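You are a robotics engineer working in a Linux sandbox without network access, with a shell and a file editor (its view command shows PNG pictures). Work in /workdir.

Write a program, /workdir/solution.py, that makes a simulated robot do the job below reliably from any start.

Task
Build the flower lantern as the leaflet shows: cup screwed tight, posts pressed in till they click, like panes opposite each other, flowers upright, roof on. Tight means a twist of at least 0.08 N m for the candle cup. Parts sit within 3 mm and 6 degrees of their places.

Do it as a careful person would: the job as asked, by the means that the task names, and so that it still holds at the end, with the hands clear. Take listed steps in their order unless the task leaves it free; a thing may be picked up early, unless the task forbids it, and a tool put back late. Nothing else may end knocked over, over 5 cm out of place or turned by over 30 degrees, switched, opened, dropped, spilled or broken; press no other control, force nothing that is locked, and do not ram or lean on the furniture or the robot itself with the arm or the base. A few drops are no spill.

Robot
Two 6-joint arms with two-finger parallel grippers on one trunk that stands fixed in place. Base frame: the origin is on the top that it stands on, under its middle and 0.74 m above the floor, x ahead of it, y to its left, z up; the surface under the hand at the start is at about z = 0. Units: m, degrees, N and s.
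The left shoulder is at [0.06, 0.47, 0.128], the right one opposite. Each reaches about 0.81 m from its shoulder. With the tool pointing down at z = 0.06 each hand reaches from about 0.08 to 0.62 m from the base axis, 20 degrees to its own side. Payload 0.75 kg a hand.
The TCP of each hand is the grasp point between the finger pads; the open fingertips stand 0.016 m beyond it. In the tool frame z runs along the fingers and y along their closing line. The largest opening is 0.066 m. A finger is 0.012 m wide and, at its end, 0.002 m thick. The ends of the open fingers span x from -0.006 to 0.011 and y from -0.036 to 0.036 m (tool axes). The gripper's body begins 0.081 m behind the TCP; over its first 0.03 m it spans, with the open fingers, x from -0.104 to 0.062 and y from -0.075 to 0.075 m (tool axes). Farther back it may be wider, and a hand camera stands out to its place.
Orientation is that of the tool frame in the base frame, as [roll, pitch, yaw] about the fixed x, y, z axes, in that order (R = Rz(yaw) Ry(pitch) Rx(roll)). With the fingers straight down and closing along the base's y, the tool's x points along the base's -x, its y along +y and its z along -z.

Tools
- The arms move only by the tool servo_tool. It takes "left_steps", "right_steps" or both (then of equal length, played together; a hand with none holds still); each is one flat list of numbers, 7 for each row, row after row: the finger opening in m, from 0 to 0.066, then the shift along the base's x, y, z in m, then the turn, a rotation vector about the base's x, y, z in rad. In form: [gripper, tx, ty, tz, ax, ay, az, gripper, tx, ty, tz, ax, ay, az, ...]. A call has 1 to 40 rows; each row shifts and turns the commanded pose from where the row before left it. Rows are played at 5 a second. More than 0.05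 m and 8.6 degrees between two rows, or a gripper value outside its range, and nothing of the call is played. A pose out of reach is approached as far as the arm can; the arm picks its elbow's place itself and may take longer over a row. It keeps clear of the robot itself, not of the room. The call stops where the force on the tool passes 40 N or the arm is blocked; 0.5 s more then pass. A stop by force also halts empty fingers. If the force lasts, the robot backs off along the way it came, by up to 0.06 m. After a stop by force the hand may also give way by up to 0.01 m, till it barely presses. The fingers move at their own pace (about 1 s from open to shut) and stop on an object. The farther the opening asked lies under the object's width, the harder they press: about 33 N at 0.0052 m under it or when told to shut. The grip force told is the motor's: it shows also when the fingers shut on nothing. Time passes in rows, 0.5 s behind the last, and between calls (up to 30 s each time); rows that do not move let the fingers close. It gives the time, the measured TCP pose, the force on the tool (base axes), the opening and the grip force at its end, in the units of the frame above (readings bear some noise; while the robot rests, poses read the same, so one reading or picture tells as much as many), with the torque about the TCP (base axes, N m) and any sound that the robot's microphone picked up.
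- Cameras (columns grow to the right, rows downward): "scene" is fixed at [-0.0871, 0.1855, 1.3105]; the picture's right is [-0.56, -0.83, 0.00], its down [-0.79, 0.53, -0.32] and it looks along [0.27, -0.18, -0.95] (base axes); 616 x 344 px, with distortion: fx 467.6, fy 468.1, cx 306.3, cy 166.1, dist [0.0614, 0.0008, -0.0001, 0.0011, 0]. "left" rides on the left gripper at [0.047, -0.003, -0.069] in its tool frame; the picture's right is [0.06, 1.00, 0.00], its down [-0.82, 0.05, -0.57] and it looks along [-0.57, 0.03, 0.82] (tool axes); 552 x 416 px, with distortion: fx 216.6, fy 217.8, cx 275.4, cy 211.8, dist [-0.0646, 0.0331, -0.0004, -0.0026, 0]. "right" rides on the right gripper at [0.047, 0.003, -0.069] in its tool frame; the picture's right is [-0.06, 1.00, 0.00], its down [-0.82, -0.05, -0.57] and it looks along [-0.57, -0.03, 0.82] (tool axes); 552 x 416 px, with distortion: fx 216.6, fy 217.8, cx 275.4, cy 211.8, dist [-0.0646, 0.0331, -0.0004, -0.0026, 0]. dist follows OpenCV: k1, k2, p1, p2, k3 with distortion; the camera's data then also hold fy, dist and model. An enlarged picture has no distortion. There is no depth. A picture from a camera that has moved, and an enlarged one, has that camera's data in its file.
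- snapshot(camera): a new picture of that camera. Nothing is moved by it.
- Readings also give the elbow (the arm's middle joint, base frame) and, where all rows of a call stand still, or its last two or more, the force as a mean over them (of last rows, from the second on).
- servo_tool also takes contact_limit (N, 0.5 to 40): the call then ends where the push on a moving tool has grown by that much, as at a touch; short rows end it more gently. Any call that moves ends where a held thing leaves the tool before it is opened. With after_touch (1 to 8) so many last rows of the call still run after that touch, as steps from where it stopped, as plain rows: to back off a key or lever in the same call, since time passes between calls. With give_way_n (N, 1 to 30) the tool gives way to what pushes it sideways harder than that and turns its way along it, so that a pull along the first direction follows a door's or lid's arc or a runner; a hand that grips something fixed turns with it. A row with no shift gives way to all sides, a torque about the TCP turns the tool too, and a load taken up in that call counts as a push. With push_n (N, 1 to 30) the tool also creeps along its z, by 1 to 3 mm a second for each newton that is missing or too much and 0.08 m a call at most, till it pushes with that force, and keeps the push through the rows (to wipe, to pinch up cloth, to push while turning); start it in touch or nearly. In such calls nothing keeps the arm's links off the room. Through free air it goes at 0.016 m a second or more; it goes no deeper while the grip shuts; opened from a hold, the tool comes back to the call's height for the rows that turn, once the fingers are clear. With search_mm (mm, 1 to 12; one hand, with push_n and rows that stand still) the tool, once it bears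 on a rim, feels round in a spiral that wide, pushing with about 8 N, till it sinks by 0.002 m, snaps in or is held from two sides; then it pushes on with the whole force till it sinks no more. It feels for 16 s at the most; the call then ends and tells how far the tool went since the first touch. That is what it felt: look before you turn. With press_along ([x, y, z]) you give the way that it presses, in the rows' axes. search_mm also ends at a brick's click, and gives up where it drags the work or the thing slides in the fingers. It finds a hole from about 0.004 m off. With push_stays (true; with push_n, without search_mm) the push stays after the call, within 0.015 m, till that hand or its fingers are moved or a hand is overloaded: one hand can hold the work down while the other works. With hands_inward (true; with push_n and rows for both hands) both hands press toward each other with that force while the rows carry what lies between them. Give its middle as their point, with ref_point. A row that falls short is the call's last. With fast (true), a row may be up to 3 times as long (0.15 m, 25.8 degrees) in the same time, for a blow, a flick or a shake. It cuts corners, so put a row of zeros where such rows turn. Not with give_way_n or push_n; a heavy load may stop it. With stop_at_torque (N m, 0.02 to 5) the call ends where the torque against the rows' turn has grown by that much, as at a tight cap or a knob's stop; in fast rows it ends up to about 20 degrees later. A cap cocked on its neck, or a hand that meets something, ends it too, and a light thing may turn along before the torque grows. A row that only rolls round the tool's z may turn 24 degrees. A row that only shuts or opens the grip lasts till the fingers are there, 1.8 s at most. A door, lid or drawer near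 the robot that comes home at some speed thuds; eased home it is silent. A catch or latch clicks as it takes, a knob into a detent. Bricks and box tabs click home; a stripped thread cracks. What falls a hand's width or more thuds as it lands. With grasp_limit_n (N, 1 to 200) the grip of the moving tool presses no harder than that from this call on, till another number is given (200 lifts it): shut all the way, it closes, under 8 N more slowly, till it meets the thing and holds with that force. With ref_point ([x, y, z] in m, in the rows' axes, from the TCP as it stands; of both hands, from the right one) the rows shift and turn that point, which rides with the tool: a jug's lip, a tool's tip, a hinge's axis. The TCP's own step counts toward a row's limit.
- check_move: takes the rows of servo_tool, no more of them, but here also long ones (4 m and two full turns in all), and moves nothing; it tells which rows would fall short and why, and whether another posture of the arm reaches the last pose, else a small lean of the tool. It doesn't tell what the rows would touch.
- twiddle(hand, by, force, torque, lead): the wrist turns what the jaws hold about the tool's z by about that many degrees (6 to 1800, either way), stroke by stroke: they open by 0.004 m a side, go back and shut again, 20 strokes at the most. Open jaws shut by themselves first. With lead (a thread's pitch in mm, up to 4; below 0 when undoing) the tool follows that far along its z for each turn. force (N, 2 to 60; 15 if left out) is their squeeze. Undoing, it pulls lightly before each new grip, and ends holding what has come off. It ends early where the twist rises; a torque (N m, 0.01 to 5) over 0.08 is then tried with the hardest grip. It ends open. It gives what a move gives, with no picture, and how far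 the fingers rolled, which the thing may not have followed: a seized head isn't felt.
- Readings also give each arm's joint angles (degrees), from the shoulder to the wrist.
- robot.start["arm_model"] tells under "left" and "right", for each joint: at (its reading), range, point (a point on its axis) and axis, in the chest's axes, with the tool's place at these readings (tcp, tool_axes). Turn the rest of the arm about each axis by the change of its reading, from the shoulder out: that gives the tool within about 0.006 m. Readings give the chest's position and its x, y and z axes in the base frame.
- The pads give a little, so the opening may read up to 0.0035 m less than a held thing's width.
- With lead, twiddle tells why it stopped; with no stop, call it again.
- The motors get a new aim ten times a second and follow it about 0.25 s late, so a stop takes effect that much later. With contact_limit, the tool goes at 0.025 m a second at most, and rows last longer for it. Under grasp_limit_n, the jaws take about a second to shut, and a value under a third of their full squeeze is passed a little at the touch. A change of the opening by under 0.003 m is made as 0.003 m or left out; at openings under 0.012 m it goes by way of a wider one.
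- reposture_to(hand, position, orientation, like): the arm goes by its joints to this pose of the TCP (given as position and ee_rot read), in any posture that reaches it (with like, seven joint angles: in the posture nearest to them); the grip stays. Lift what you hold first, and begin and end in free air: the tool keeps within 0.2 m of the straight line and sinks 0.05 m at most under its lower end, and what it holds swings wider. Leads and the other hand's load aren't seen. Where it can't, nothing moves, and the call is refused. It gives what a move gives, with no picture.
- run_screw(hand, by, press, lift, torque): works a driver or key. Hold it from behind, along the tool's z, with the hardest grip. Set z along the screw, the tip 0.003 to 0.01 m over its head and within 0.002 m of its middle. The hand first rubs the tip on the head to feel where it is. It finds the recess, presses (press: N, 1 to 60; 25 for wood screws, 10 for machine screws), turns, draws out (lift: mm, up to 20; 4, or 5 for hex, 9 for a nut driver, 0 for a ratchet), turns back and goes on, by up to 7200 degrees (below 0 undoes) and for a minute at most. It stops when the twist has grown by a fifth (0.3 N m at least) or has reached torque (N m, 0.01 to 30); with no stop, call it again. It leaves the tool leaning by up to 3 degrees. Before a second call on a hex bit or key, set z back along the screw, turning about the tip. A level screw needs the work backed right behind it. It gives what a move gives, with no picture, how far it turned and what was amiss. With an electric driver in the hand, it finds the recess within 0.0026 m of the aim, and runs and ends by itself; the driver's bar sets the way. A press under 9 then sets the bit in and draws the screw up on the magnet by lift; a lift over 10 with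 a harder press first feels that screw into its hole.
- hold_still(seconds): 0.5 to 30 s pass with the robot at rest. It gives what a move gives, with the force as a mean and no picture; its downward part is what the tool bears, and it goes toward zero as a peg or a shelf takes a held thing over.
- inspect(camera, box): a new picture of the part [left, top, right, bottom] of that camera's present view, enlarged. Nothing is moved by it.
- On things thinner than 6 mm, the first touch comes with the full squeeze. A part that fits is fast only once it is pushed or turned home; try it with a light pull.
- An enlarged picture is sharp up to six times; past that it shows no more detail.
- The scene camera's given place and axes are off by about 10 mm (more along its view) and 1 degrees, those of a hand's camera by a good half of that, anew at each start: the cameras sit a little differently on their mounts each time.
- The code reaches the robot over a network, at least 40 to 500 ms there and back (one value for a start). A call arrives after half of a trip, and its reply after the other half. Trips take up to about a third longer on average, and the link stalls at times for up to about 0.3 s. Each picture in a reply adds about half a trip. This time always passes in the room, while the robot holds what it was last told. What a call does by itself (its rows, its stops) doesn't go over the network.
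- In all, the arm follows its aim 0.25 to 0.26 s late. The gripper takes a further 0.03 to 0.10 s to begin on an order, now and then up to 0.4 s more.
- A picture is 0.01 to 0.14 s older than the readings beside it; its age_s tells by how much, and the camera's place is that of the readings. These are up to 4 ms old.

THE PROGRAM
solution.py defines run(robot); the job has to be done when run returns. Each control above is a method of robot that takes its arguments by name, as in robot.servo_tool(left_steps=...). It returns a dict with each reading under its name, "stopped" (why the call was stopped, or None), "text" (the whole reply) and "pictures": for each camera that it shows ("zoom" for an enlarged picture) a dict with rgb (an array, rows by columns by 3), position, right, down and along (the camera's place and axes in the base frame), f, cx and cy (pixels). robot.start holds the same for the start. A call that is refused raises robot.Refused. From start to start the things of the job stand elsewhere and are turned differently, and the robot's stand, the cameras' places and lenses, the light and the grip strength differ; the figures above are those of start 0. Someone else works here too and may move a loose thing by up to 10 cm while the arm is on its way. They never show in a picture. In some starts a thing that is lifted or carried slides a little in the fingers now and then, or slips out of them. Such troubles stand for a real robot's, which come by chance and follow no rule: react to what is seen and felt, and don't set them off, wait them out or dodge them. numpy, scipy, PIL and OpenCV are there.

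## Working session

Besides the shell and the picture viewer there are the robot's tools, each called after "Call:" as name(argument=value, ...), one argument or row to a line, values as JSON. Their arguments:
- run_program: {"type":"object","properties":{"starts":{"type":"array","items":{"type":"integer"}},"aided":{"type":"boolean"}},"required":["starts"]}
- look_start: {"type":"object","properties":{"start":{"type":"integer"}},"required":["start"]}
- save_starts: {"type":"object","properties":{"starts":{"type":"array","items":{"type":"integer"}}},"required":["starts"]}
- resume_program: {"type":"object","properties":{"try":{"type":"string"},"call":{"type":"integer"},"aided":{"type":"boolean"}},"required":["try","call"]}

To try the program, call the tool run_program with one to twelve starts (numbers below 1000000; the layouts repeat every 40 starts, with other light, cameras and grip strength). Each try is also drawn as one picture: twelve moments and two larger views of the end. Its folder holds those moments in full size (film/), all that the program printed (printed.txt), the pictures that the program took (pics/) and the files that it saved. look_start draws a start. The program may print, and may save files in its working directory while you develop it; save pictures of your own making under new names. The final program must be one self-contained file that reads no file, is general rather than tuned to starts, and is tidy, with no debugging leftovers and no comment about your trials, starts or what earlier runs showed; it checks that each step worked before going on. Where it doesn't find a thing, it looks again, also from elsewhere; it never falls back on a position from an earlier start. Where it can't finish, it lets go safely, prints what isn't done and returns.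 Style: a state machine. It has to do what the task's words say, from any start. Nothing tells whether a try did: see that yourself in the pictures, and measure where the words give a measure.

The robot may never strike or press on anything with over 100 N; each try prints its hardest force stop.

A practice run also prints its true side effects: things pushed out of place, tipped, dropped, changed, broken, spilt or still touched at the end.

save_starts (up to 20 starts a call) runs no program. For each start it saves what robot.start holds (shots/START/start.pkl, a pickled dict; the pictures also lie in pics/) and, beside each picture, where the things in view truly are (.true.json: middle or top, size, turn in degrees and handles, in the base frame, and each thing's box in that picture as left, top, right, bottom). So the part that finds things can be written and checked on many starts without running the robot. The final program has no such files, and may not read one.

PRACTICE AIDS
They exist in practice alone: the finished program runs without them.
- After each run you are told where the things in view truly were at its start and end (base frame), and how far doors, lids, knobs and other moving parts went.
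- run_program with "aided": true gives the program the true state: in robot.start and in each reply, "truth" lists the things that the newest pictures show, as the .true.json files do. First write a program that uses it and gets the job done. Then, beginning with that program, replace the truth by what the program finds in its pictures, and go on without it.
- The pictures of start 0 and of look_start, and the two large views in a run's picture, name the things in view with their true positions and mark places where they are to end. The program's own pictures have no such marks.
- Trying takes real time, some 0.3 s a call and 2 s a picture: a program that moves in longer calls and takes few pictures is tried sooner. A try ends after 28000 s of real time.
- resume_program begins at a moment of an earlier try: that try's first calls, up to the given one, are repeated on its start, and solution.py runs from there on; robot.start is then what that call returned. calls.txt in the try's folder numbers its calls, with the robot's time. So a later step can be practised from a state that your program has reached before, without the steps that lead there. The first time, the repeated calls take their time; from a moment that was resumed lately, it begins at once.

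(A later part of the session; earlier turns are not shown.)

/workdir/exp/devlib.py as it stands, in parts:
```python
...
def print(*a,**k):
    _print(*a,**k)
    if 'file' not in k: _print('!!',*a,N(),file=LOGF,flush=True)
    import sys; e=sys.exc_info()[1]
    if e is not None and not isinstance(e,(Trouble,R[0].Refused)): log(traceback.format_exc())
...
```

Call:
run_program(
  starts=[100,101,102,103,104,105,106,107,108,109,110,111],
  aided=false,
)

```text
start 100: the program ran to its end; ended at 1627 s after 988 calls; force stops 0; side effects: none; picture: runs/027_start100/film.png
truly, at the start (base frame, m): lantern plinth middle [0.313, 0.0, 0.025], turned -90.0 degrees; beeswax candle middle [0.057, 0.135, 0.032], turned -146.0 degrees; lavender pane middle [0.373, -0.155, 0.067], turned -90.0 degrees; heather pane middle [0.373, -0.28, 0.067], turned -90.0 degrees; heather pane middle [0.253, -0.155, 0.067], turned -90.0 degrees; lavender pane middle [0.253, -0.28, 0.067], turned -90.0 degrees; lantern roof middle [0.369, 0.203, 0.04], turned -165.0 degrees; candle cup middle [0.135, 0.288, 0.013], turned 95.0 degrees; grooved post middle [0.228, 0.305, 0.081], turned -90.0 degrees; grooved post middle [0.288, 0.305, 0.081], turned -90.0 degrees; grooved post middle [0.348, 0.305, 0.081], turned -90.0 degrees; grooved post middle [0.408, 0.305, 0.081], turned -90.0 degrees; flower lantern work board middle [0.313, 0.0, 0.014], turned -90.0 degrees; pink fluted bead middle [0.383, 0.45, 0.023], turned -90.0 degrees; flower lantern leaflet middle [0.582, 0.0, 0.133], turned -90.0 degrees; purple square bead middle [0.253, 0.45, 0.024], turned -42.0 degrees
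truly, at the end (base frame, m): lantern plinth middle [0.312, 0.001, 0.025], turned -92.0 degrees; beeswax candle middle [0.312, 0.0, 0.075], turned -119.0 degrees; lavender pane middle [0.264, 0.003, 0.087], turned -92.0 degrees; heather pane middle [0.31, -0.047, 0.087], turned -2.0 degrees; heather pane middle [0.314, 0.049, 0.087], turned -2.0 degrees; lavender pane middle [0.36, 0.0, 0.087], turned -92.0 degrees; lantern roof middle [0.312, 0.001, 0.175], turned -91.0 degrees; candle cup middle [0.312, 0.001, 0.044], turned 92.0 degrees; grooved post middle [0.263, -0.045, 0.089], turned -92.0 degrees; grooved post middle [0.359, -0.048, 0.089], turned -92.0 degrees; grooved post middle [0.361, 0.048, 0.089], turned -91.0 degrees; grooved post middle [0.265, 0.051, 0.089], turned -92.0 degrees; purple square bead middle [0.253, 0.45, 0.024], turned -42.0 degrees; pink fluted bead middle [0.383, 0.45, 0.023], turned -90.0 degrees; green ball bead middle [0.243, 0.55, 0.029], turned -90.0 degrees; blue cone bead middle [0.383, 0.55, 0.025], turned -90.0 degrees
Setback in "choose": the cup is not where it was
The cup is in place.
The candle is in place.
The post is in place.
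The post is in place.
The post is in place.
The post is in place.
The lavender pane is in place.
The lavender pane is in place.
Setback in "carry": stopped in row 6 (left hand): the held thing left the tool; the commanded pose is now the measured one
Setback in "choose": the heather pane is not where it was
Setback in "choose": the heather pane is not where it was
Setback in "choose": the heather pane is not where it was
The heather pane is in place.
The heather pane is in place.
The roof is in place.
The lantern is built.

start 101: the program ran to its end; ended at 1462 s after 992 calls; force stops 0; side effects: none; picture: runs/027_start101/film.png
truly, at the start (base frame, m): lantern plinth middle [0.357, 0.11, 0.025], turned -88.0 degrees; beeswax candle middle [0.225, 0.182, 0.043], turned 79.0 degrees; lavender pane middle [0.421, -0.044, 0.067], turned -88.0 degrees; heather pane middle [0.425, -0.169, 0.067], turned -88.0 degrees; heather pane middle [0.302, -0.047, 0.067], turned -88.0 degrees; lavender pane middle [0.305, -0.172, 0.067], turned -88.0 degrees; lantern roof middle [0.427, 0.31, 0.04], turned 74.0 degrees; candle cup middle [0.201, 0.459, 0.018], turned -124.0 degrees; grooved post middle [0.264, 0.412, 0.081], turned -88.0 degrees; grooved post middle [0.324, 0.414, 0.081], turned -88.0 degrees; grooved post middle [0.384, 0.416, 0.081], turned -88.0 degrees; grooved post middle [0.444, 0.417, 0.081], turned -88.0 degrees; flower lantern work board middle [0.357, 0.11, 0.014], turned -88.0 degrees; purple square bead middle [0.303, 0.55, 0.024], turned -42.0 degrees; pink fluted bead middle [0.433, 0.55, 0.023], turned -90.0 degrees; green ball bead middle [0.293, 0.65, 0.029], turned -90.0 degrees
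truly, at the end (base frame, m): lantern plinth middle [0.359, 0.107, 0.025], turned -89.0 degrees; beeswax candle middle [0.359, 0.107, 0.075], turned 93.0 degrees; lavender pane middle [0.407, 0.108, 0.087], turned -88.0 degrees; heather pane middle [0.36, 0.059, 0.087], turned -178.0 degrees; heather pane middle [0.358, 0.155, 0.087], turned 2.0 degrees; lavender pane middle [0.311, 0.105, 0.087], turned -88.0 degrees; lantern roof middle [0.359, 0.107, 0.175], turned 92.0 degrees; candle cup middle [0.359, 0.107, 0.044], turned 141.0 degrees; grooved post middle [0.406, 0.156, 0.089], turned -90.0 degrees; grooved post middle [0.408, 0.06, 0.089], turned -89.0 degrees; grooved post middle [0.31, 0.154, 0.089], turned -90.0 degrees; grooved post middle [0.312, 0.058, 0.089], turned -179.0 degrees; purple square bead middle [0.303, 0.55, 0.024], turned -42.0 degrees; pink fluted bead middle [0.433, 0.55, 0.023], turned -90.0 degrees; flower lantern work board middle [0.358, 0.109, 0.014], turned -88.0 degrees; green ball bead middle [0.293, 0.65, 0.029], turned -90.0 degrees
The cup is in place.
The candle is in place.
The post is in place.
The post is in place.
The post is in place.
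The post is in place.
The lavender pane is in place.
The lavender pane is in place.
The heather pane is in place.
The heather pane is in place.
The roof is in place.
The lantern is built.

start 102: the program ran to its end; ended at 1286 s after 843 calls; force stops 0; side effects: none; picture: runs/027_start102/film.png
truly, at the start (base frame, m): lantern plinth middle [0.322, -0.054, 0.025], turned -90.0 degrees; beeswax candle middle [0.126, 0.243, 0.019], turned -90.0 degrees; lavender pane middle [0.382, -0.209, 0.067], turned -90.0 degrees; heather pane middle [0.383, -0.334, 0.067], turned -90.0 degrees; heather pane middle [0.262, -0.21, 0.067], turned -90.0 degrees; lavender pane middle [0.263, -0.335, 0.067], turned -90.0 degrees; lantern roof middle [0.376, 0.126, 0.04], turned -90.0 degrees; candle cup middle [0.133, 0.031, 0.013], turned -61.0 degrees; grooved post middle [0.236, 0.25, 0.081], turned -90.0 degrees; grooved post middle [0.296, 0.251, 0.081], turned -90.0 degrees; grooved post middle [0.356, 0.251, 0.081], turned -90.0 degrees; grooved post middle [0.416, 0.251, 0.081], turned -90.0 degrees; flower lantern work board middle [0.322, -0.054, 0.014], turned -90.0 degrees; flower lantern leaflet middle [0.579, -0.13, 0.133], turned -90.0 degrees; pink fluted bead middle [0.383, 0.35, 0.023], turned -90.0 degrees; purple square bead middle [0.253, 0.35, 0.024], turned -42.0 degrees
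truly, at the end (base frame, m): lantern plinth middle [0.322, -0.054, 0.025], turned -89.0 degrees; beeswax candle middle [0.322, -0.056, 0.075], turned 44.0 degrees; lavender pane middle [0.369, -0.054, 0.087], turned -89.0 degrees; heather pane middle [0.321, -0.007, 0.087], turned 1.0 degrees; heather pane middle [0.322, -0.103, 0.087], turned 1.0 degrees; lavender pane middle [0.274, -0.055, 0.087], turned -89.0 degrees; lantern roof middle [0.322, -0.054, 0.175], turned -89.0 degrees; grooved post middle [0.274, -0.103, 0.089], turned -90.0 degrees; grooved post middle [0.37, -0.102, 0.089], turned -91.0 degrees; grooved post middle [0.369, -0.006, 0.089], turned -90.0 degrees; grooved post middle [0.273, -0.007, 0.089], turned -90.0 degrees; purple square bead middle [0.253, 0.35, 0.024], turned -42.0 degrees; green ball bead middle [0.243, 0.45, 0.029], turned -90.0 degrees; pink fluted bead middle [0.383, 0.35, 0.023], turned -90.0 degrees; blue cone bead middle [0.383, 0.45, 0.025], turned -90.0 degrees; candle dish middle [0.313, 0.58, 0.026], turned -90.0 degrees
The cup is in place.
The candle is in place.
The post is in place.
The post is in place.
The post is in place.
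The post is in place.
The lavender pane is in place.
The lavender pane is in place.
The heather pane is in place.
The heather pane is in place.
The roof is in place.
The lantern is built.

start 103: the program ran to its end; ended at 1562 s after 978 calls; force stops 0; side effects: none; picture: runs/027_start103/film.png
truly, at the start (base frame, m): lantern plinth middle [0.312, -0.048, 0.025], turned -88.0 degrees; beeswax candle middle [0.048, 0.225, 0.032], turned -59.0 degrees; lavender pane middle [0.377, -0.201, 0.067], turned -88.0 degrees; heather pane middle [0.381, -0.326, 0.067], turned -88.0 degrees; heather pane middle [0.257, -0.205, 0.067], turned -88.0 degrees; lavender pane middle [0.261, -0.33, 0.067], turned -88.0 degrees; lantern roof middle [0.361, 0.134, 0.04], turned -88.0 degrees; candle cup middle [0.177, 0.188, 0.024], turned -152.0 degrees; grooved post middle [0.217, 0.254, 0.081], turned -88.0 degrees; grooved post middle [0.277, 0.256, 0.081], turned -88.0 degrees; grooved post middle [0.337, 0.258, 0.081], turned -88.0 degrees; grooved post middle [0.397, 0.26, 0.081], turned -88.0 degrees; flower lantern work board middle [0.312, -0.048, 0.014], turned -88.0 degrees; flower lantern leaflet middle [0.58, 0.028, 0.133], turned -89.0 degrees; pink fluted bead middle [0.383, 0.45, 0.023], turned -90.0 degrees; purple square bead middle [0.253, 0.45, 0.024], turned -42.0 degrees
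truly, at the end (base frame, m): lantern plinth middle [0.314, -0.045, 0.025], turned -88.0 degrees; beeswax candle middle [0.314, -0.045, 0.075], turned 6.0 degrees; lavender pane middle [0.362, -0.044, 0.087], turned -88.0 degrees; heather pane middle [0.312, 0.003, 0.087], turned 2.0 degrees; heather pane middle [0.315, -0.093, 0.087], turned 2.0 degrees; lavender pane middle [0.266, -0.046, 0.087], turned -88.0 degrees; lantern roof middle [0.314, -0.045, 0.175], turned -88.0 degrees; candle cup middle [0.314, -0.045, 0.044], turned 170.0 degrees; grooved post middle [0.267, -0.094, 0.089], turned -88.0 degrees; grooved post middle [0.363, -0.092, 0.089], turned -88.0 degrees; grooved post middle [0.36, 0.004, 0.089], turned -89.0 degrees; grooved post middle [0.265, 0.002, 0.089], turned -89.0 degrees; purple square bead middle [0.253, 0.45, 0.024], turned -42.0 degrees; pink fluted bead middle [0.383, 0.45, 0.023], turned -90.0 degrees; green ball bead middle [0.243, 0.55, 0.029], turned -90.0 degrees; blue cone bead middle [0.383, 0.55, 0.025], turned -90.0 degrees
The cup is in place.
Setback in "check": the candle is not home
The candle is in place.
The post is in place.
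The post is in place.
The post is in place.
The post is in place.
The lavender pane is in place.
The lavender pane is in place.
Setback in "check": the heather pane is not home
The heather pane is in place.
The heather pane is in place.
The roof is in place.
The lantern is built.

start 104: the program ran to its end; ended at 1313 s after 873 calls; force stops 0; side effects: none; picture: runs/027_start104/film.png
truly, at the start (base frame, m): lantern plinth middle [0.326, -0.007, 0.025], turned -89.0 degrees; beeswax candle middle [0.195, 0.208, 0.043], turned 81.0 degrees; lavender pane middle [0.388, -0.161, 0.067], turned -89.0 degrees; heather pane middle [0.39, -0.286, 0.067], turned -89.0 degrees; heather pane middle [0.268, -0.163, 0.067], turned -89.0 degrees; lavender pane middle [0.27, -0.288, 0.067], turned -89.0 degrees; lantern roof middle [0.379, 0.174, 0.04], turned -89.0 degrees; candle cup middle [0.138, 0.098, 0.013], turned 101.0 degrees; grooved post middle [0.238, 0.297, 0.081], turned -89.0 degrees; grooved post middle [0.298, 0.298, 0.081], turned -89.0 degrees; grooved post middle [0.358, 0.298, 0.081], turned -89.0 degrees; grooved post middle [0.418, 0.299, 0.081], turned -89.0 degrees; flower lantern work board middle [0.326, -0.007, 0.014], turned -89.0 degrees; flower lantern leaflet middle [0.582, 0.0, 0.133], turned -90.0 degrees; purple square bead middle [0.253, 0.45, 0.024], turned -42.0 degrees; pink fluted bead middle [0.383, 0.45, 0.023], turned -90.0 degrees
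truly, at the end (base frame, m): lantern plinth middle [0.327, -0.009, 0.025], turned -90.0 degrees; beeswax candle middle [0.327, -0.009, 0.075], turned 82.0 degrees; lavender pane middle [0.279, -0.009, 0.087], turned -90.0 degrees; heather pane middle [0.326, 0.039, 0.087], turned 0.0 degrees; heather pane middle [0.328, -0.056, 0.087], turned 0.0 degrees; lavender pane middle [0.375, -0.008, 0.087], turned -90.0 degrees; lantern roof middle [0.327, -0.009, 0.175], turned -90.0 degrees; grooved post middle [0.279, -0.057, 0.089], turned -90.0 degrees; grooved post middle [0.375, -0.056, 0.089], turned -90.0 degrees; grooved post middle [0.375, 0.04, 0.089], turned -89.0 degrees; grooved post middle [0.279, 0.039, 0.089], turned -89.0 degrees; purple square bead middle [0.253, 0.45, 0.024], turned -42.0 degrees; pink fluted bead middle [0.383, 0.45, 0.023], turned -90.0 degrees; green ball bead middle [0.243, 0.55, 0.029], turned -90.0 degrees; candle dish middle [0.313, 0.68, 0.026], turned -90.0 degrees
The cup is in place.
The candle is in place.
The post is in place.
The post is in place.
The post is in place.
The post is in place.
The lavender pane is in place.
The lavender pane is in place.
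The heather pane is in place.
The heather pane is in place.
The roof is in place.
The lantern is built.

start 105: the program ran to its end; ended at 1374 s after 875 calls; force stops 0; side effects: none; picture: runs/027_start105/film.png
truly, at the start (base frame, m): lantern plinth middle [0.313, -0.1, 0.025], turned -90.0 degrees; beeswax candle middle [0.126, 0.004, 0.032], turned -155.0 degrees; lavender pane middle [0.373, -0.255, 0.067], turned -90.0 degrees; heather pane middle [0.373, -0.38, 0.067], turned -90.0 degrees; heather pane middle [0.253, -0.255, 0.067], turned -90.0 degrees; lavender pane middle [0.253, -0.38, 0.067], turned -90.0 degrees; lantern roof middle [0.368, 0.08, 0.04], turned -90.0 degrees; candle cup middle [0.258, 0.007, 0.024], turned -95.0 degrees; grooved post middle [0.228, 0.205, 0.081], turned -90.0 degrees; grooved post middle [0.288, 0.205, 0.081], turned -90.0 degrees; grooved post middle [0.348, 0.205, 0.081], turned -90.0 degrees; grooved post middle [0.408, 0.205, 0.081], turned -90.0 degrees; flower lantern work board middle [0.313, -0.1, 0.014], turned -90.0 degrees; flower lantern leaflet middle [0.569, -0.132, 0.133], turned -91.0 degrees; pink fluted bead middle [0.383, 0.35, 0.023], turned -90.0 degrees; purple square bead middle [0.253, 0.35, 0.024], turned -42.0 degrees
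truly, at the end (base frame, m): lantern plinth middle [0.316, -0.096, 0.025], turned -91.0 degrees; beeswax candle middle [0.316, -0.095, 0.075], turned 173.0 degrees; lavender pane middle [0.364, -0.097, 0.087], turned -91.0 degrees; heather pane middle [0.317, -0.048, 0.087], turned -1.0 degrees; heather pane middle [0.315, -0.144, 0.087], turned -1.0 degrees; lavender pane middle [0.268, -0.095, 0.087], turned -91.0 degrees; lantern roof middle [0.316, -0.096, 0.175], turned -91.0 degrees; grooved post middle [0.267, -0.143, 0.089], turned -92.0 degrees; grooved post middle [0.363, -0.145, 0.089], turned -93.0 degrees; grooved post middle [0.365, -0.049, 0.089], turned -92.0 degrees; grooved post middle [0.269, -0.047, 0.089], turned -92.0 degrees; purple square bead middle [0.253, 0.35, 0.024], turned -42.0 degrees; green ball bead middle [0.243, 0.45, 0.029], turned -90.0 degrees; pink fluted bead middle [0.383, 0.35, 0.023], turned -90.0 degrees; blue cone bead middle [0.383, 0.45, 0.025], turned -90.0 degrees; candle dish middle [0.313, 0.58, 0.026], turned -90.0 degrees
The cup is in place.
The candle is in place.
The post is in place.
The post is in place.
The post is in place.
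The post is in place.
The lavender pane is in place.
The lavender pane is in place.
The heather pane is in place.
The heather pane is in place.
The roof is in place.
The lantern is built.

start 106: the program ran to its end; ended at 1554 s after 896 calls; force stops 0; side effects: none; picture: runs/027_start106/film.png
truly, at the start (base frame, m): lantern plinth middle [0.296, -0.068, 0.025], turned -88.0 degrees; beeswax candle middle [0.17, 0.004, 0.043], turned -176.0 degrees; lavender pane middle [0.362, -0.221, 0.067], turned -88.0 degrees; heather pane middle [0.367, -0.346, 0.067], turned -88.0 degrees; heather pane middle [0.242, -0.225, 0.067], turned -88.0 degrees; lavender pane middle [0.247, -0.35, 0.067], turned -88.0 degrees; lantern roof middle [0.317, 0.084, 0.04], turned 2.0 degrees; candle cup middle [0.123, 0.282, 0.013], turned 153.0 degrees; grooved post middle [0.2, 0.234, 0.081], turned -88.0 degrees; grooved post middle [0.26, 0.236, 0.081], turned -88.0 degrees; grooved post middle [0.32, 0.238, 0.081], turned -88.0 degrees; grooved post middle [0.38, 0.24, 0.081], turned -88.0 degrees; flower lantern leaflet middle [0.571, -0.178, 0.133], turned -91.0 degrees; flower lantern work board middle [0.296, -0.068, 0.014], turned -88.0 degrees; pink fluted bead middle [0.383, 0.35, 0.023], turned -90.0 degrees; purple square bead middle [0.253, 0.35, 0.024], turned -42.0 degrees
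truly, at the end (base frame, m): lantern plinth middle [0.298, -0.065, 0.025], turned -88.0 degrees; beeswax candle middle [0.298, -0.065, 0.075], turned 170.0 degrees; lavender pane middle [0.346, -0.063, 0.087], turned -88.0 degrees; heather pane middle [0.296, -0.017, 0.087], turned 2.0 degrees; heather pane middle [0.3, -0.113, 0.087], turned 2.0 degrees; lavender pane middle [0.25, -0.067, 0.087], turned -88.0 degrees; lantern roof middle [0.298, -0.065, 0.175], turned 92.0 degrees; grooved post middle [0.252, -0.115, 0.089], turned -88.0 degrees; grooved post middle [0.348, -0.111, 0.089], turned -88.0 degrees; grooved post middle [0.344, -0.015, 0.089], turned -88.0 degrees; grooved post middle [0.249, -0.019, 0.089], turned -88.0 degrees; purple square bead middle [0.253, 0.35, 0.024], turned -42.0 degrees; green ball bead middle [0.243, 0.45, 0.029], turned -90.0 degrees; pink fluted bead middle [0.383, 0.35, 0.023], turned -90.0 degrees; blue cone bead middle [0.383, 0.45, 0.025], turned -90.0 degrees; candle dish middle [0.313, 0.58, 0.026], turned -90.0 degrees
The cup is in place.
The candle is in place.
The post is in place.
The post is in place.
The post is in place.
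The post is in place.
The lavender pane is in place.
The lavender pane is in place.
The heather pane is in place.
The heather pane is in place.
The roof is in place.
The lantern is built.

start 107: the program ran to its end; ended at 1384 s after 914 calls; force stops 0; side effects: none; picture: runs/027_start107/film.png
truly, at the start (base frame, m): lantern plinth middle [0.307, 0.004, 0.025], turned -89.0 degrees; beeswax candle middle [0.199, 0.147, 0.043], turned 1.0 degrees; lavender pane middle [0.369, -0.151, 0.067], turned -89.0 degrees; heather pane middle [0.371, -0.276, 0.067], turned -89.0 degrees; heather pane middle [0.249, -0.152, 0.067], turned -89.0 degrees; lavender pane middle [0.251, -0.277, 0.067], turned -89.0 degrees; lantern roof middle [0.347, 0.209, 0.04], turned 174.0 degrees; candle cup middle [0.136, 0.151, 0.013], turned 24.0 degrees; grooved post middle [0.218, 0.307, 0.081], turned -89.0 degrees; grooved post middle [0.278, 0.308, 0.081], turned -89.0 degrees; grooved post middle [0.338, 0.309, 0.081], turned -89.0 degrees; grooved post middle [0.398, 0.31, 0.081], turned -89.0 degrees; flower lantern work board middle [0.307, 0.004, 0.014], turned -89.0 degrees; pink fluted bead middle [0.383, 0.45, 0.023], turned -90.0 degrees; flower lantern leaflet middle [0.574, -0.037, 0.133], turned -93.0 degrees; purple square bead middle [0.253, 0.45, 0.024], turned -42.0 degrees
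truly, at the end (base frame, m): lantern plinth middle [0.309, 0.001, 0.025], turned -90.0 degrees; beeswax candle middle [0.31, 0.0, 0.075], turned 2.0 degrees; lavender pane middle [0.357, 0.001, 0.087], turned -90.0 degrees; heather pane middle [0.31, -0.047, 0.087], turned 0.0 degrees; heather pane middle [0.309, 0.049, 0.087], turned 0.0 degrees; lavender pane middle [0.262, 0.001, 0.087], turned -90.0 degrees; lantern roof middle [0.309, 0.001, 0.175], turned -90.0 degrees; candle cup middle [0.309, 0.001, 0.044], turned 38.0 degrees; grooved post middle [0.262, -0.048, 0.089], turned -90.0 degrees; grooved post middle [0.358, -0.047, 0.089], turned -90.0 degrees; grooved post middle [0.357, 0.049, 0.089], turned -90.0 degrees; grooved post middle [0.261, 0.048, 0.089], turned -90.0 degrees; purple square bead middle [0.253, 0.45, 0.024], turned -42.0 degrees; pink fluted bead middle [0.383, 0.45, 0.023], turned -90.0 degrees; green ball bead middle [0.243, 0.55, 0.029], turned -90.0 degrees; blue cone bead middle [0.383, 0.55, 0.025], turned -90.0 degrees
The cup is in place.
The candle is in place.
The post is in place.
The post is in place.
The post is in place.
The post is in place.
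The lavender pane is in place.
The lavender pane is in place.
The heather pane is in place.
The heather pane is in place.
The roof is in place.
The lantern is built.

start 108: the program ran to its end; ended at 1707 s after 1124 calls; force stops 0; side effects: none; picture: runs/027_start108/film.png
truly, at the start (base frame, m): lantern plinth middle [0.354, -0.139, 0.025], turned -88.0 degrees; beeswax candle middle [0.141, 0.062, 0.019], turned -84.0 degrees; lavender pane middle [0.42, -0.291, 0.067], turned -88.0 degrees; heather pane middle [0.425, -0.416, 0.067], turned -88.0 degrees; heather pane middle [0.3, -0.297, 0.067], turned -88.0 degrees; lavender pane middle [0.306, -0.421, 0.067], turned -88.0 degrees; lantern roof middle [0.401, 0.043, 0.04], turned -88.0 degrees; candle cup middle [0.269, 0.081, 0.024], turned 11.0 degrees; grooved post middle [0.256, 0.162, 0.081], turned -88.0 degrees; grooved post middle [0.315, 0.165, 0.081], turned -88.0 degrees; grooved post middle [0.375, 0.167, 0.081], turned -88.0 degrees; grooved post middle [0.435, 0.17, 0.081], turned -88.0 degrees; flower lantern work board middle [0.354, -0.139, 0.014], turned -88.0 degrees; purple square bead middle [0.303, 0.35, 0.024], turned -42.0 degrees; flower lantern leaflet middle [0.632, -0.1, 0.133], turned -90.0 degrees; pink fluted bead middle [0.433, 0.35, 0.023], turned -90.0 degrees
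truly, at the end (base frame, m): lantern plinth middle [0.356, -0.137, 0.025], turned -88.0 degrees; beeswax candle middle [0.356, -0.136, 0.075], turned -144.0 degrees; lavender pane middle [0.404, -0.135, 0.087], turned -88.0 degrees; heather pane middle [0.354, -0.089, 0.087], turned 2.0 degrees; heather pane middle [0.358, -0.185, 0.087], turned 2.0 degrees; lavender pane middle [0.307, -0.139, 0.087], turned -88.0 degrees; lantern roof middle [0.356, -0.137, 0.175], turned -88.0 degrees; grooved post middle [0.405, -0.183, 0.089], turned -88.0 degrees; grooved post middle [0.309, -0.187, 0.089], turned -178.0 degrees; grooved post middle [0.402, -0.087, 0.089], turned -88.0 degrees; grooved post middle [0.306, -0.091, 0.089], turned -88.0 degrees; purple square bead middle [0.303, 0.35, 0.024], turned -42.0 degrees; green ball bead middle [0.293, 0.45, 0.029], turned -90.0 degrees; pink fluted bead middle [0.433, 0.35, 0.023], turned -90.0 degrees; blue cone bead middle [0.433, 0.45, 0.025], turned -90.0 degrees; candle dish middle [0.363, 0.58, 0.026], turned -90.0 degrees
The cup is in place.
The candle is in place.
The post is in place.
The post is in place.
Setback in "insert": a pose is out of reach
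Setback in "carry": the left arm does not reach there
Setback in "carry": the left arm does not reach there
Setback in "fetch": the post is not where it was
The post is in place.
The post is in place.
The lavender pane is in place.
The lavender pane is in place.
The heather pane is in place.
The heather pane is in place.
The roof is in place.
The lantern is built.

start 109: the program ran to its end; ended at 1424 s after 917 calls; force stops 0; side effects: none; picture: runs/027_start109/film.png
truly, at the start (base frame, m): lantern plinth middle [0.303, 0.063, 0.025], turned -86.0 degrees; beeswax candle middle [0.179, 0.317, 0.043], turned 171.0 degrees; lavender pane middle [0.374, -0.087, 0.067], turned -86.0 degrees; heather pane middle [0.382, -0.212, 0.067], turned -86.0 degrees; heather pane middle [0.254, -0.095, 0.067], turned -86.0 degrees; lavender pane middle [0.262, -0.22, 0.067], turned -86.0 degrees; lantern roof middle [0.346, 0.247, 0.04], turned -86.0 degrees; candle cup middle [0.185, 0.218, 0.024], turned 14.0 degrees; grooved post middle [0.199, 0.362, 0.081], turned -86.0 degrees; grooved post middle [0.258, 0.366, 0.081], turned -86.0 degrees; grooved post middle [0.318, 0.37, 0.081], turned -86.0 degrees; grooved post middle [0.378, 0.374, 0.081], turned -86.0 degrees; flower lantern work board middle [0.303, 0.063, 0.014], turned -86.0 degrees; pink fluted bead middle [0.383, 0.5, 0.023], turned -90.0 degrees; purple square bead middle [0.253, 0.5, 0.024], turned -42.0 degrees; flower lantern leaflet middle [0.581, 0.059, 0.133], turned -90.0 degrees
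truly, at the end (base frame, m): lantern plinth middle [0.304, 0.06, 0.025], turned -86.0 degrees; beeswax candle middle [0.305, 0.06, 0.075], turned 175.0 degrees; lavender pane middle [0.352, 0.063, 0.087], turned -86.0 degrees; heather pane middle [0.308, 0.013, 0.087], turned 4.0 degrees; heather pane middle [0.301, 0.109, 0.087], turned 4.0 degrees; lavender pane middle [0.256, 0.058, 0.087], turned -86.0 degrees; lantern roof middle [0.304, 0.061, 0.175], turned -86.0 degrees; candle cup middle [0.304, 0.06, 0.044], turned 17.0 degrees; grooved post middle [0.253, 0.105, 0.089], turned -87.0 degrees; grooved post middle [0.355, 0.016, 0.089], turned -86.0 degrees; grooved post middle [0.349, 0.112, 0.089], turned -87.0 degrees; grooved post middle [0.26, 0.009, 0.089], turned -176.0 degrees; purple square bead middle [0.253, 0.5, 0.024], turned -42.0 degrees; pink fluted bead middle [0.383, 0.5, 0.023], turned -90.0 degrees; green ball bead middle [0.243, 0.6, 0.029], turned -90.0 degrees; blue cone bead middle [0.383, 0.6, 0.025], turned -90.0 degrees
The cup is in place.
The candle is in place.
The post is in place.
The post is in place.
The post is in place.
The post is in place.
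The lavender pane is in place.
The lavender pane is in place.
The heather pane is in place.
The heather pane is in place.
The roof is in place.
The lantern is built.

start 110: the program ran to its end; ended at 1360 s after 860 calls; force stops 0; side effects: none; picture: runs/027_start110/film.png
truly, at the start (base frame, m): lantern plinth middle [0.363, -0.05, 0.025], turned -90.0 degrees; beeswax candle middle [0.172, 0.184, 0.032], turned -125.0 degrees; lavender pane middle [0.423, -0.205, 0.067], turned -90.0 degrees; heather pane middle [0.423, -0.33, 0.067], turned -90.0 degrees; heather pane middle [0.303, -0.205, 0.067], turned -90.0 degrees; lavender pane middle [0.303, -0.33, 0.067], turned -90.0 degrees; lantern roof middle [0.414, 0.113, 0.04], turned 20.0 degrees; candle cup middle [0.258, 0.034, 0.024], turned 95.0 degrees; grooved post middle [0.278, 0.255, 0.081], turned -90.0 degrees; grooved post middle [0.338, 0.255, 0.081], turned -90.0 degrees; grooved post middle [0.398, 0.255, 0.081], turned -90.0 degrees; grooved post middle [0.458, 0.255, 0.081], turned -90.0 degrees; flower lantern work board middle [0.363, -0.05, 0.014], turned -90.0 degrees; flower lantern leaflet middle [0.632, -0.05, 0.133], turned -90.0 degrees; purple square bead middle [0.303, 0.4, 0.024], turned -42.0 degrees; pink fluted bead middle [0.433, 0.4, 0.023], turned -90.0 degrees
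truly, at the end (base frame, m): lantern plinth middle [0.365, -0.046, 0.025], turned -90.0 degrees; beeswax candle middle [0.365, -0.047, 0.075], turned -163.0 degrees; lavender pane middle [0.318, -0.046, 0.087], turned -90.0 degrees; heather pane middle [0.366, 0.002, 0.087], turned 0.0 degrees; heather pane middle [0.365, -0.094, 0.087], turned 0.0 degrees; lavender pane middle [0.414, -0.046, 0.087], turned -90.0 degrees; lantern roof middle [0.365, -0.046, 0.175], turned 90.0 degrees; candle cup middle [0.365, -0.046, 0.044], turned 83.0 degrees; grooved post middle [0.413, -0.094, 0.089], turned -91.0 degrees; grooved post middle [0.317, -0.094, 0.089], turned -90.0 degrees; grooved post middle [0.414, 0.002, 0.089], turned -91.0 degrees; grooved post middle [0.318, 0.002, 0.089], turned -91.0 degrees; purple square bead middle [0.303, 0.4, 0.024], turned -42.0 degrees; pink fluted bead middle [0.433, 0.4, 0.023], turned -90.0 degrees; blue cone bead middle [0.433, 0.5, 0.025], turned -90.0 degrees; candle dish middle [0.363, 0.63, 0.026], turned -90.0 degrees
The cup is in place.
Setback in "choose": the candle is not where it was
The candle is in place.
The post is in place.
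The post is in place.
The post is in place.
The post is in place.
The lavender pane is in place.
The lavender pane is in place.
The heather pane is in place.
The heather pane is in place.
The roof is in place.
The lantern is built.

start 111: the program ran to its end; ended at 1604 s after 886 calls; force stops 0; side effects: none; picture: runs/027_start111/film.png
truly, at the start (base frame, m): lantern plinth middle [0.266, -0.042, 0.025], turned -88.0 degrees; beeswax candle middle [0.219, 0.205, 0.043], turned -62.0 degrees; lavender pane middle [0.331, -0.195, 0.067], turned -88.0 degrees; heather pane middle [0.335, -0.32, 0.067], turned -88.0 degrees; heather pane middle [0.211, -0.199, 0.067], turned -88.0 degrees; lavender pane middle [0.215, -0.324, 0.067], turned -88.0 degrees; lantern roof middle [0.34, 0.167, 0.04], turned 79.0 degrees; candle cup middle [0.095, 0.294, 0.014], turned -49.0 degrees; grooved post middle [0.171, 0.26, 0.081], turned -88.0 degrees; grooved post middle [0.231, 0.262, 0.081], turned -88.0 degrees; grooved post middle [0.291, 0.264, 0.081], turned -88.0 degrees; grooved post middle [0.351, 0.266, 0.081], turned -88.0 degrees; flower lantern work board middle [0.266, -0.042, 0.014], turned -88.0 degrees; flower lantern leaflet middle [0.567, -0.014, 0.133], turned -87.0 degrees; purple square bead middle [0.253, 0.4, 0.024], turned -42.0 degrees; pink fluted bead middle [0.383, 0.4, 0.023], turned -90.0 degrees
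truly, at the end (base frame, m): lantern plinth middle [0.268, -0.046, 0.025], turned -89.0 degrees; beeswax candle middle [0.268, -0.047, 0.075], turned -133.0 degrees; lavender pane middle [0.316, -0.045, 0.087], turned -89.0 degrees; heather pane middle [0.267, 0.002, 0.087], turned 1.0 degrees; heather pane middle [0.269, -0.094, 0.087], turned 1.0 degrees; lavender pane middle [0.22, -0.047, 0.087], turned -89.0 degrees; lantern roof middle [0.268, -0.046, 0.175], turned 91.0 degrees; grooved post middle [0.315, 0.003, 0.089], turned -89.0 degrees; grooved post middle [0.317, -0.093, 0.089], turned -90.0 degrees; grooved post middle [0.221, -0.095, 0.089], turned -89.0 degrees; grooved post middle [0.219, 0.001, 0.089], turned -89.0 degrees; purple square bead middle [0.253, 0.4, 0.024], turned -42.0 degrees; green ball bead middle [0.243, 0.5, 0.029], turned -90.0 degrees; pink fluted bead middle [0.383, 0.4, 0.023], turned -90.0 degrees; blue cone bead middle [0.383, 0.5, 0.025], turned -90.0 degrees; candle dish middle [0.313, 0.63, 0.026], turned -90.0 degrees
The cup is in place.
The candle is in place.
The post is in place.
The post is in place.
The post is in place.
The post is in place.
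The lavender pane is in place.
The lavender pane is in place.
The heather pane is in place.
The heather pane is in place.
The roof is in place.
The lantern is built.
```

```bash
cd /workdir; md5sum solution.py tmp/final_027.py runs/027_start100/solution.py; ls runs/027_start100/film; python -c "
import cv2
print(cv2.imread('runs/027_start100/film.png').shape)"; for s in 100 101 102 103 104 105 106 107 108 109 110 111; do echo "$s snaps $(grep -c -i snap\\b runs/027_start$s/calls.txt) lines $(wc -l < runs/027_start$s/calls.txt)"; done; head -c 900 runs/027_start100/calls.txt
```

```text
7148534032b77bbfb7cd4f04489ddb28  solution.py
7148534032b77bbfb7cd4f04489ddb28  tmp/final_027.py
7148534032b77bbfb7cd4f04489ddb28  runs/027_start100/solution.py
00_0s.png
01_38s.png
02_93s.png
03_160s.png
04_246s.png
05_351s.png
06_554s.png
07_779s.png
08_965s.png
09_1135s.png
10_1406s.png
11_1627s.png
(1000, 1280, 3)
100 snaps 0 lines 988
101 snaps 0 lines 992
102 snaps 0 lines 843
103 snaps 0 lines 978
104 snaps 0 lines 873
105 snaps 0 lines 875
106 snaps 0 lines 896
107 snaps 0 lines 914
108 snaps 0 lines 1124
109 snaps 0 lines 917
110 snaps 0 lines 860
111 snaps 0 lines 886
1 0.8 s reposture_to
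2 1.6 s reposture_to
3 5.9 s servo_tool
4 13.8 s servo_tool
5 18.2 s servo_tool
6 19.3 s hold_still
7 19.4 s snapshot
8 23.8 s servo_tool
9 24.9 s hold_still
10 25.0 s snapshot
11 29.2 s servo_tool
12 30.4 s hold_still
13 30.5 s snapshot
14 31.8 s servo_tool
15 31.9 s inspect
16 37.8 s servo_tool
17 38.9 s hold_still
18 39.0 s snapshot
19 40.7 s servo_tool
20 40.8 s inspect
21 44.5 s servo_tool
22 45.6 s hold_still
23 45.7 s snapshot
24 45.9 s inspect
25 52.5 s servo_tool
26 53.7 s hold_still
27 53.8 s snapshot
28 57.5 s servo_tool
29 58.6 s hold_still
30 58.7 s snapshot
31 58.9 s inspect
32 62.1 s servo_tool
33 66.7 s servo_tool
34 67.8 s hold_still
35 68.0 s snapshot
36 72.2 s servo_tool
37 73.3 s hold_still
38 73.5 s snapshot
39 77.8 s servo_tool
40 78.9 s hold_still
41 79.0 s snapshot
42 80.3 s servo_tool
43 80.4 s inspect
44 86.3 s servo_tool
45 87.4 s hold_stil
```

View /workdir/runs/027_start100/film.png

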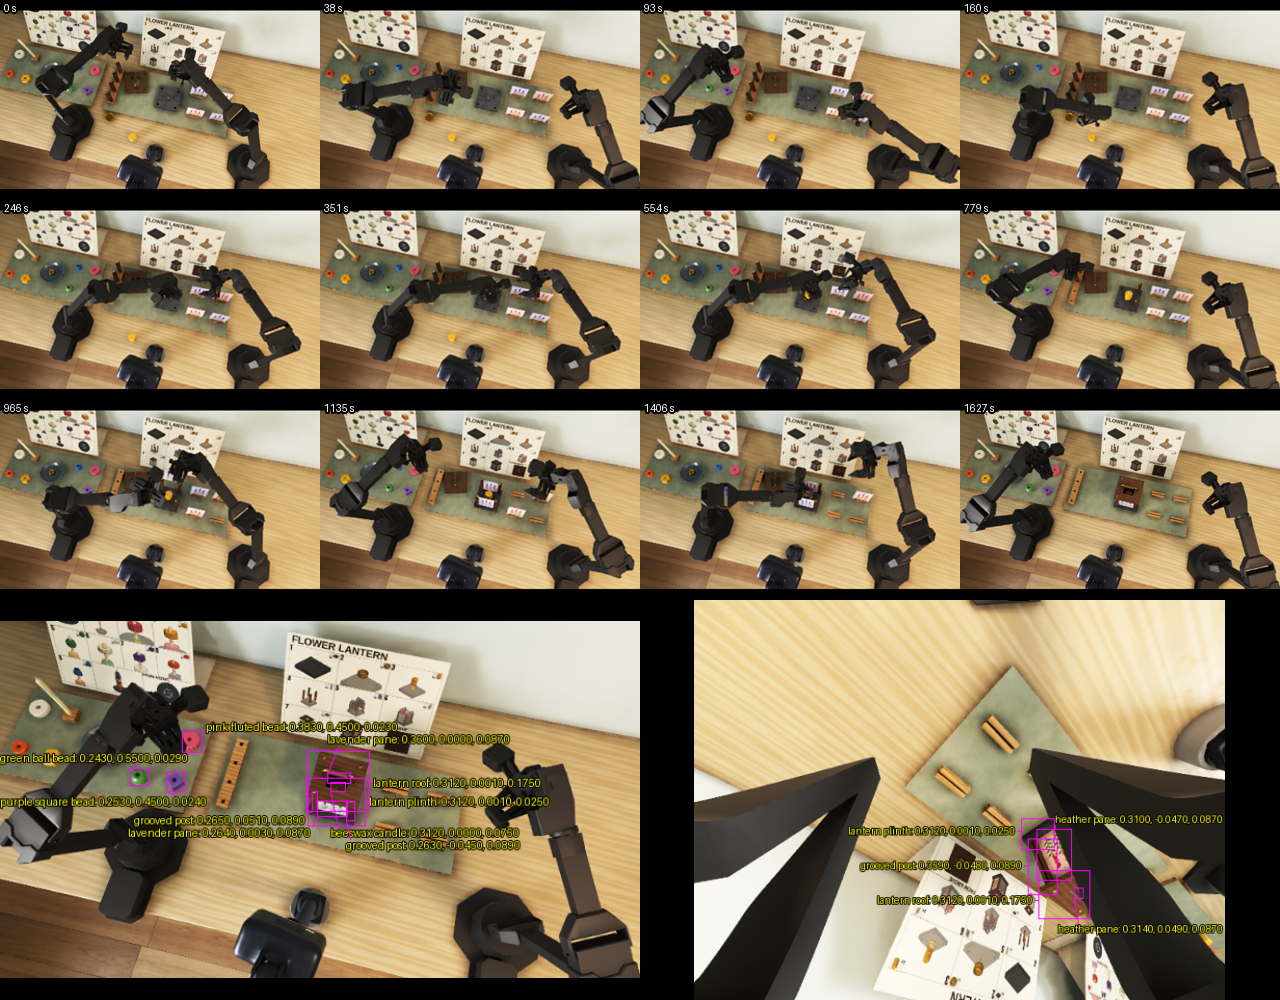

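```bash
cd /workdir; cat > tmp/ends.py <<'EOF'
import sys,glob,cv2,numpy as np
ims=[]
for d in sorted(glob.glob(f'/workdir/runs/{sys.argv[1]}_start*'),key=lambda d:int(d.split('start')[-1])):
    fs=sorted(glob.glob(d+'/pics/*.png'),key=lambda f:int(f.split('/')[-1].split('_')[0]))
    pick=[f for f in fs if 'zoom' not in f][-2:]
    for f in pick:
        im=cv2.resize(cv2.imread(f),(330,248),interpolation=cv2.INTER_AREA)
        im=((im/255.)**0.8*255).astype(np.uint8)
        cv2.putText(im,d.split('_')[-1]+' '+f.split('_')[-1][:-4],(4,16),0,0.5,(0,255,255),2); ims.append(im)
while len(ims)%6: ims.append(ims[0]*0)
cv2.imwrite('/workdir/tmp/m.png',np.vstack([np.hstack(ims[i:i+6]) for i in range(0,len(ims),6)]))
EOF
python tmp/ends.py 027; ls runs/027_start100/pics | grep png | tail -8; ls runs/027_start100/pics | grep -c png
```

```text
977_left.png
978_zoom.png
982_left.png
983_zoom.png
987_left.png
988_zoom.png
991_left.png
992_zoom.png
248
```

View /workdir/tmp/m.png

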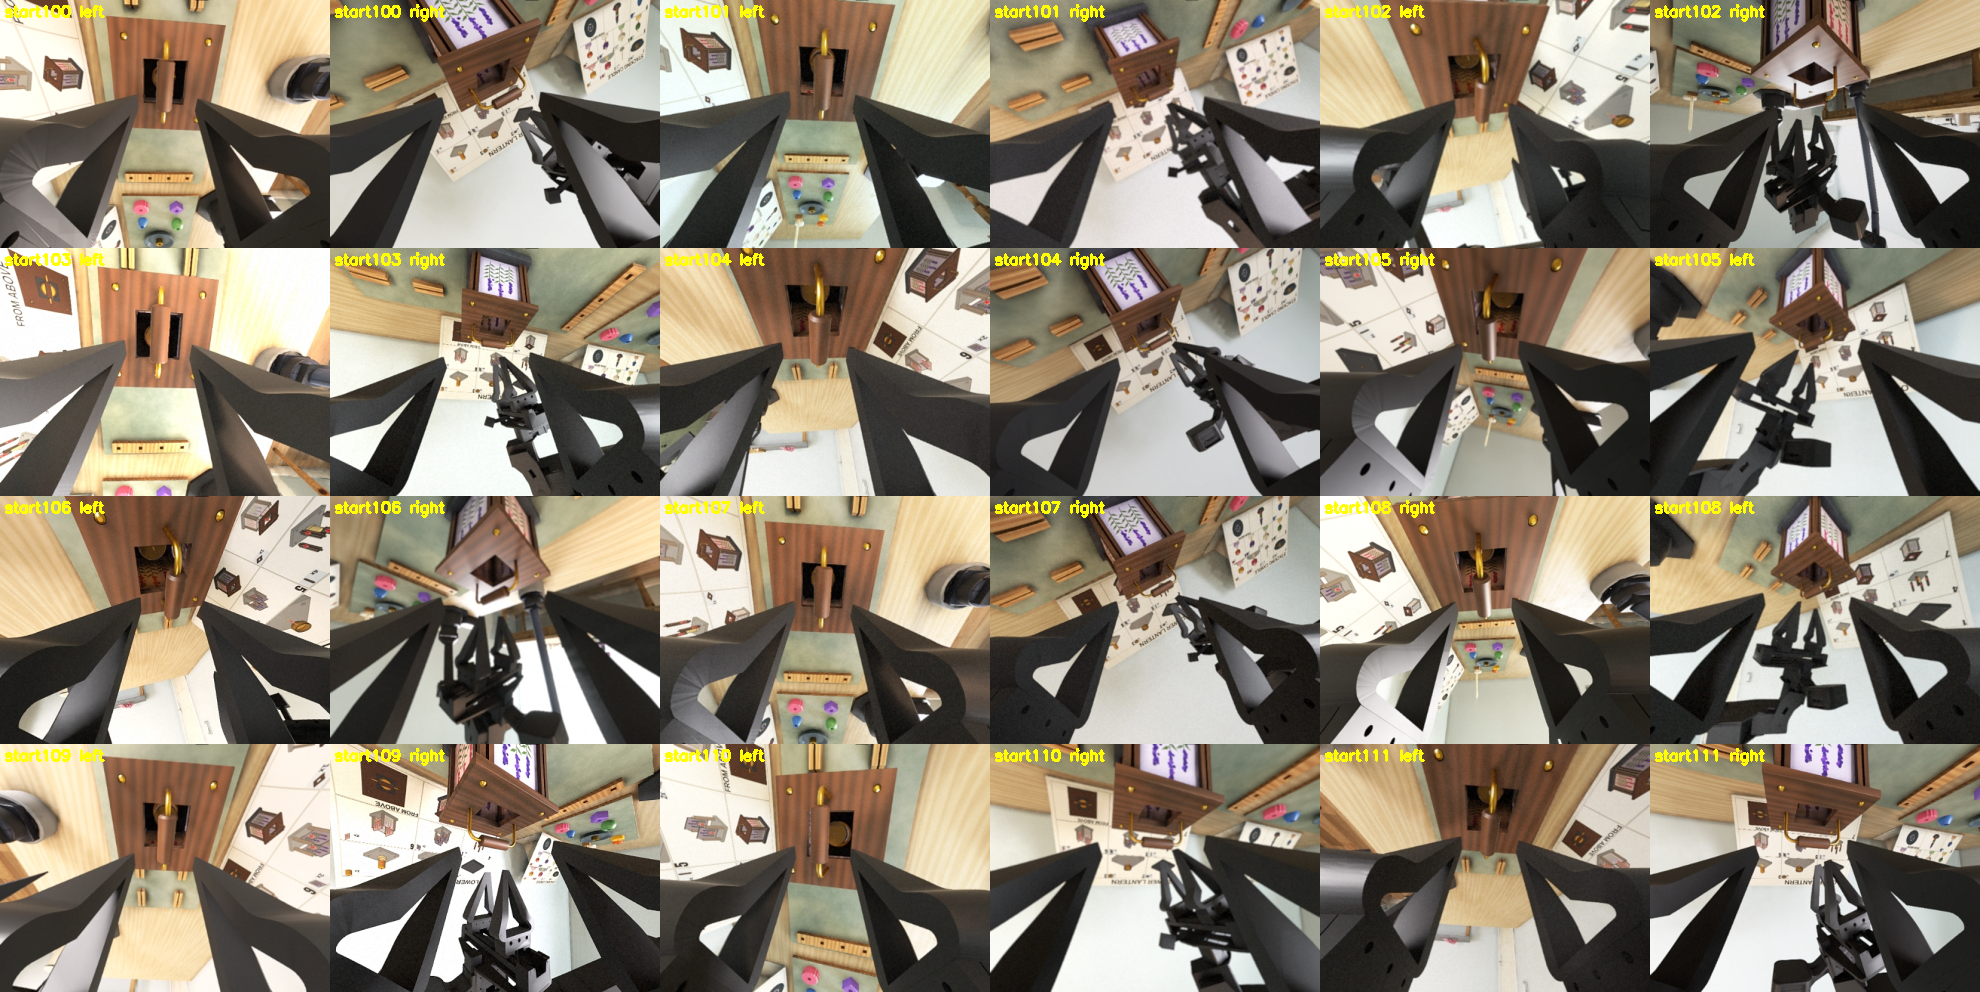

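```bash
cd /workdir; python - <<'EOF'
import glob,cv2,numpy as np,json
d='runs/027_start100'
fs=sorted(glob.glob(d+'/pics/*.png'),key=lambda f:int(f.split('/')[-1].split('_')[0]))
calls=[l.split() for l in open(d+'/calls.txt')]
shots=[c for c in calls if c[3] in('snapshot','inspect')]
fs=[f for f in fs if not f.split('/')[-1].startswith('000_')]
print(len(fs),len(shots))
sel=[(f,c) for f,c in zip(fs,shots) if 1040<float(c[1])<1400 and 'zoom' not in f]
print(len(sel))
ims=[]
for f,c in sel[:30]:
    im=cv2.resize(cv2.imread(f),(330,248),interpolation=cv2.INTER_AREA)
    im=((im/255.)**0.8*255).astype(np.uint8)
    cv2.putText(im,'#%s %ss %s'%(c[0],c[1],f.split('_')[-1][:-4]),(4,16),0,0.5,(0,255,255),2); ims.append(im)
while len(ims)%6: ims.append(ims[0]*0)
cv2.imwrite('tmp/m.png',np.vstack([np.hstack(ims[i:i+6]) for i in range(0,len(ims),6)]))
EOF
```

```text
245 245
32
```

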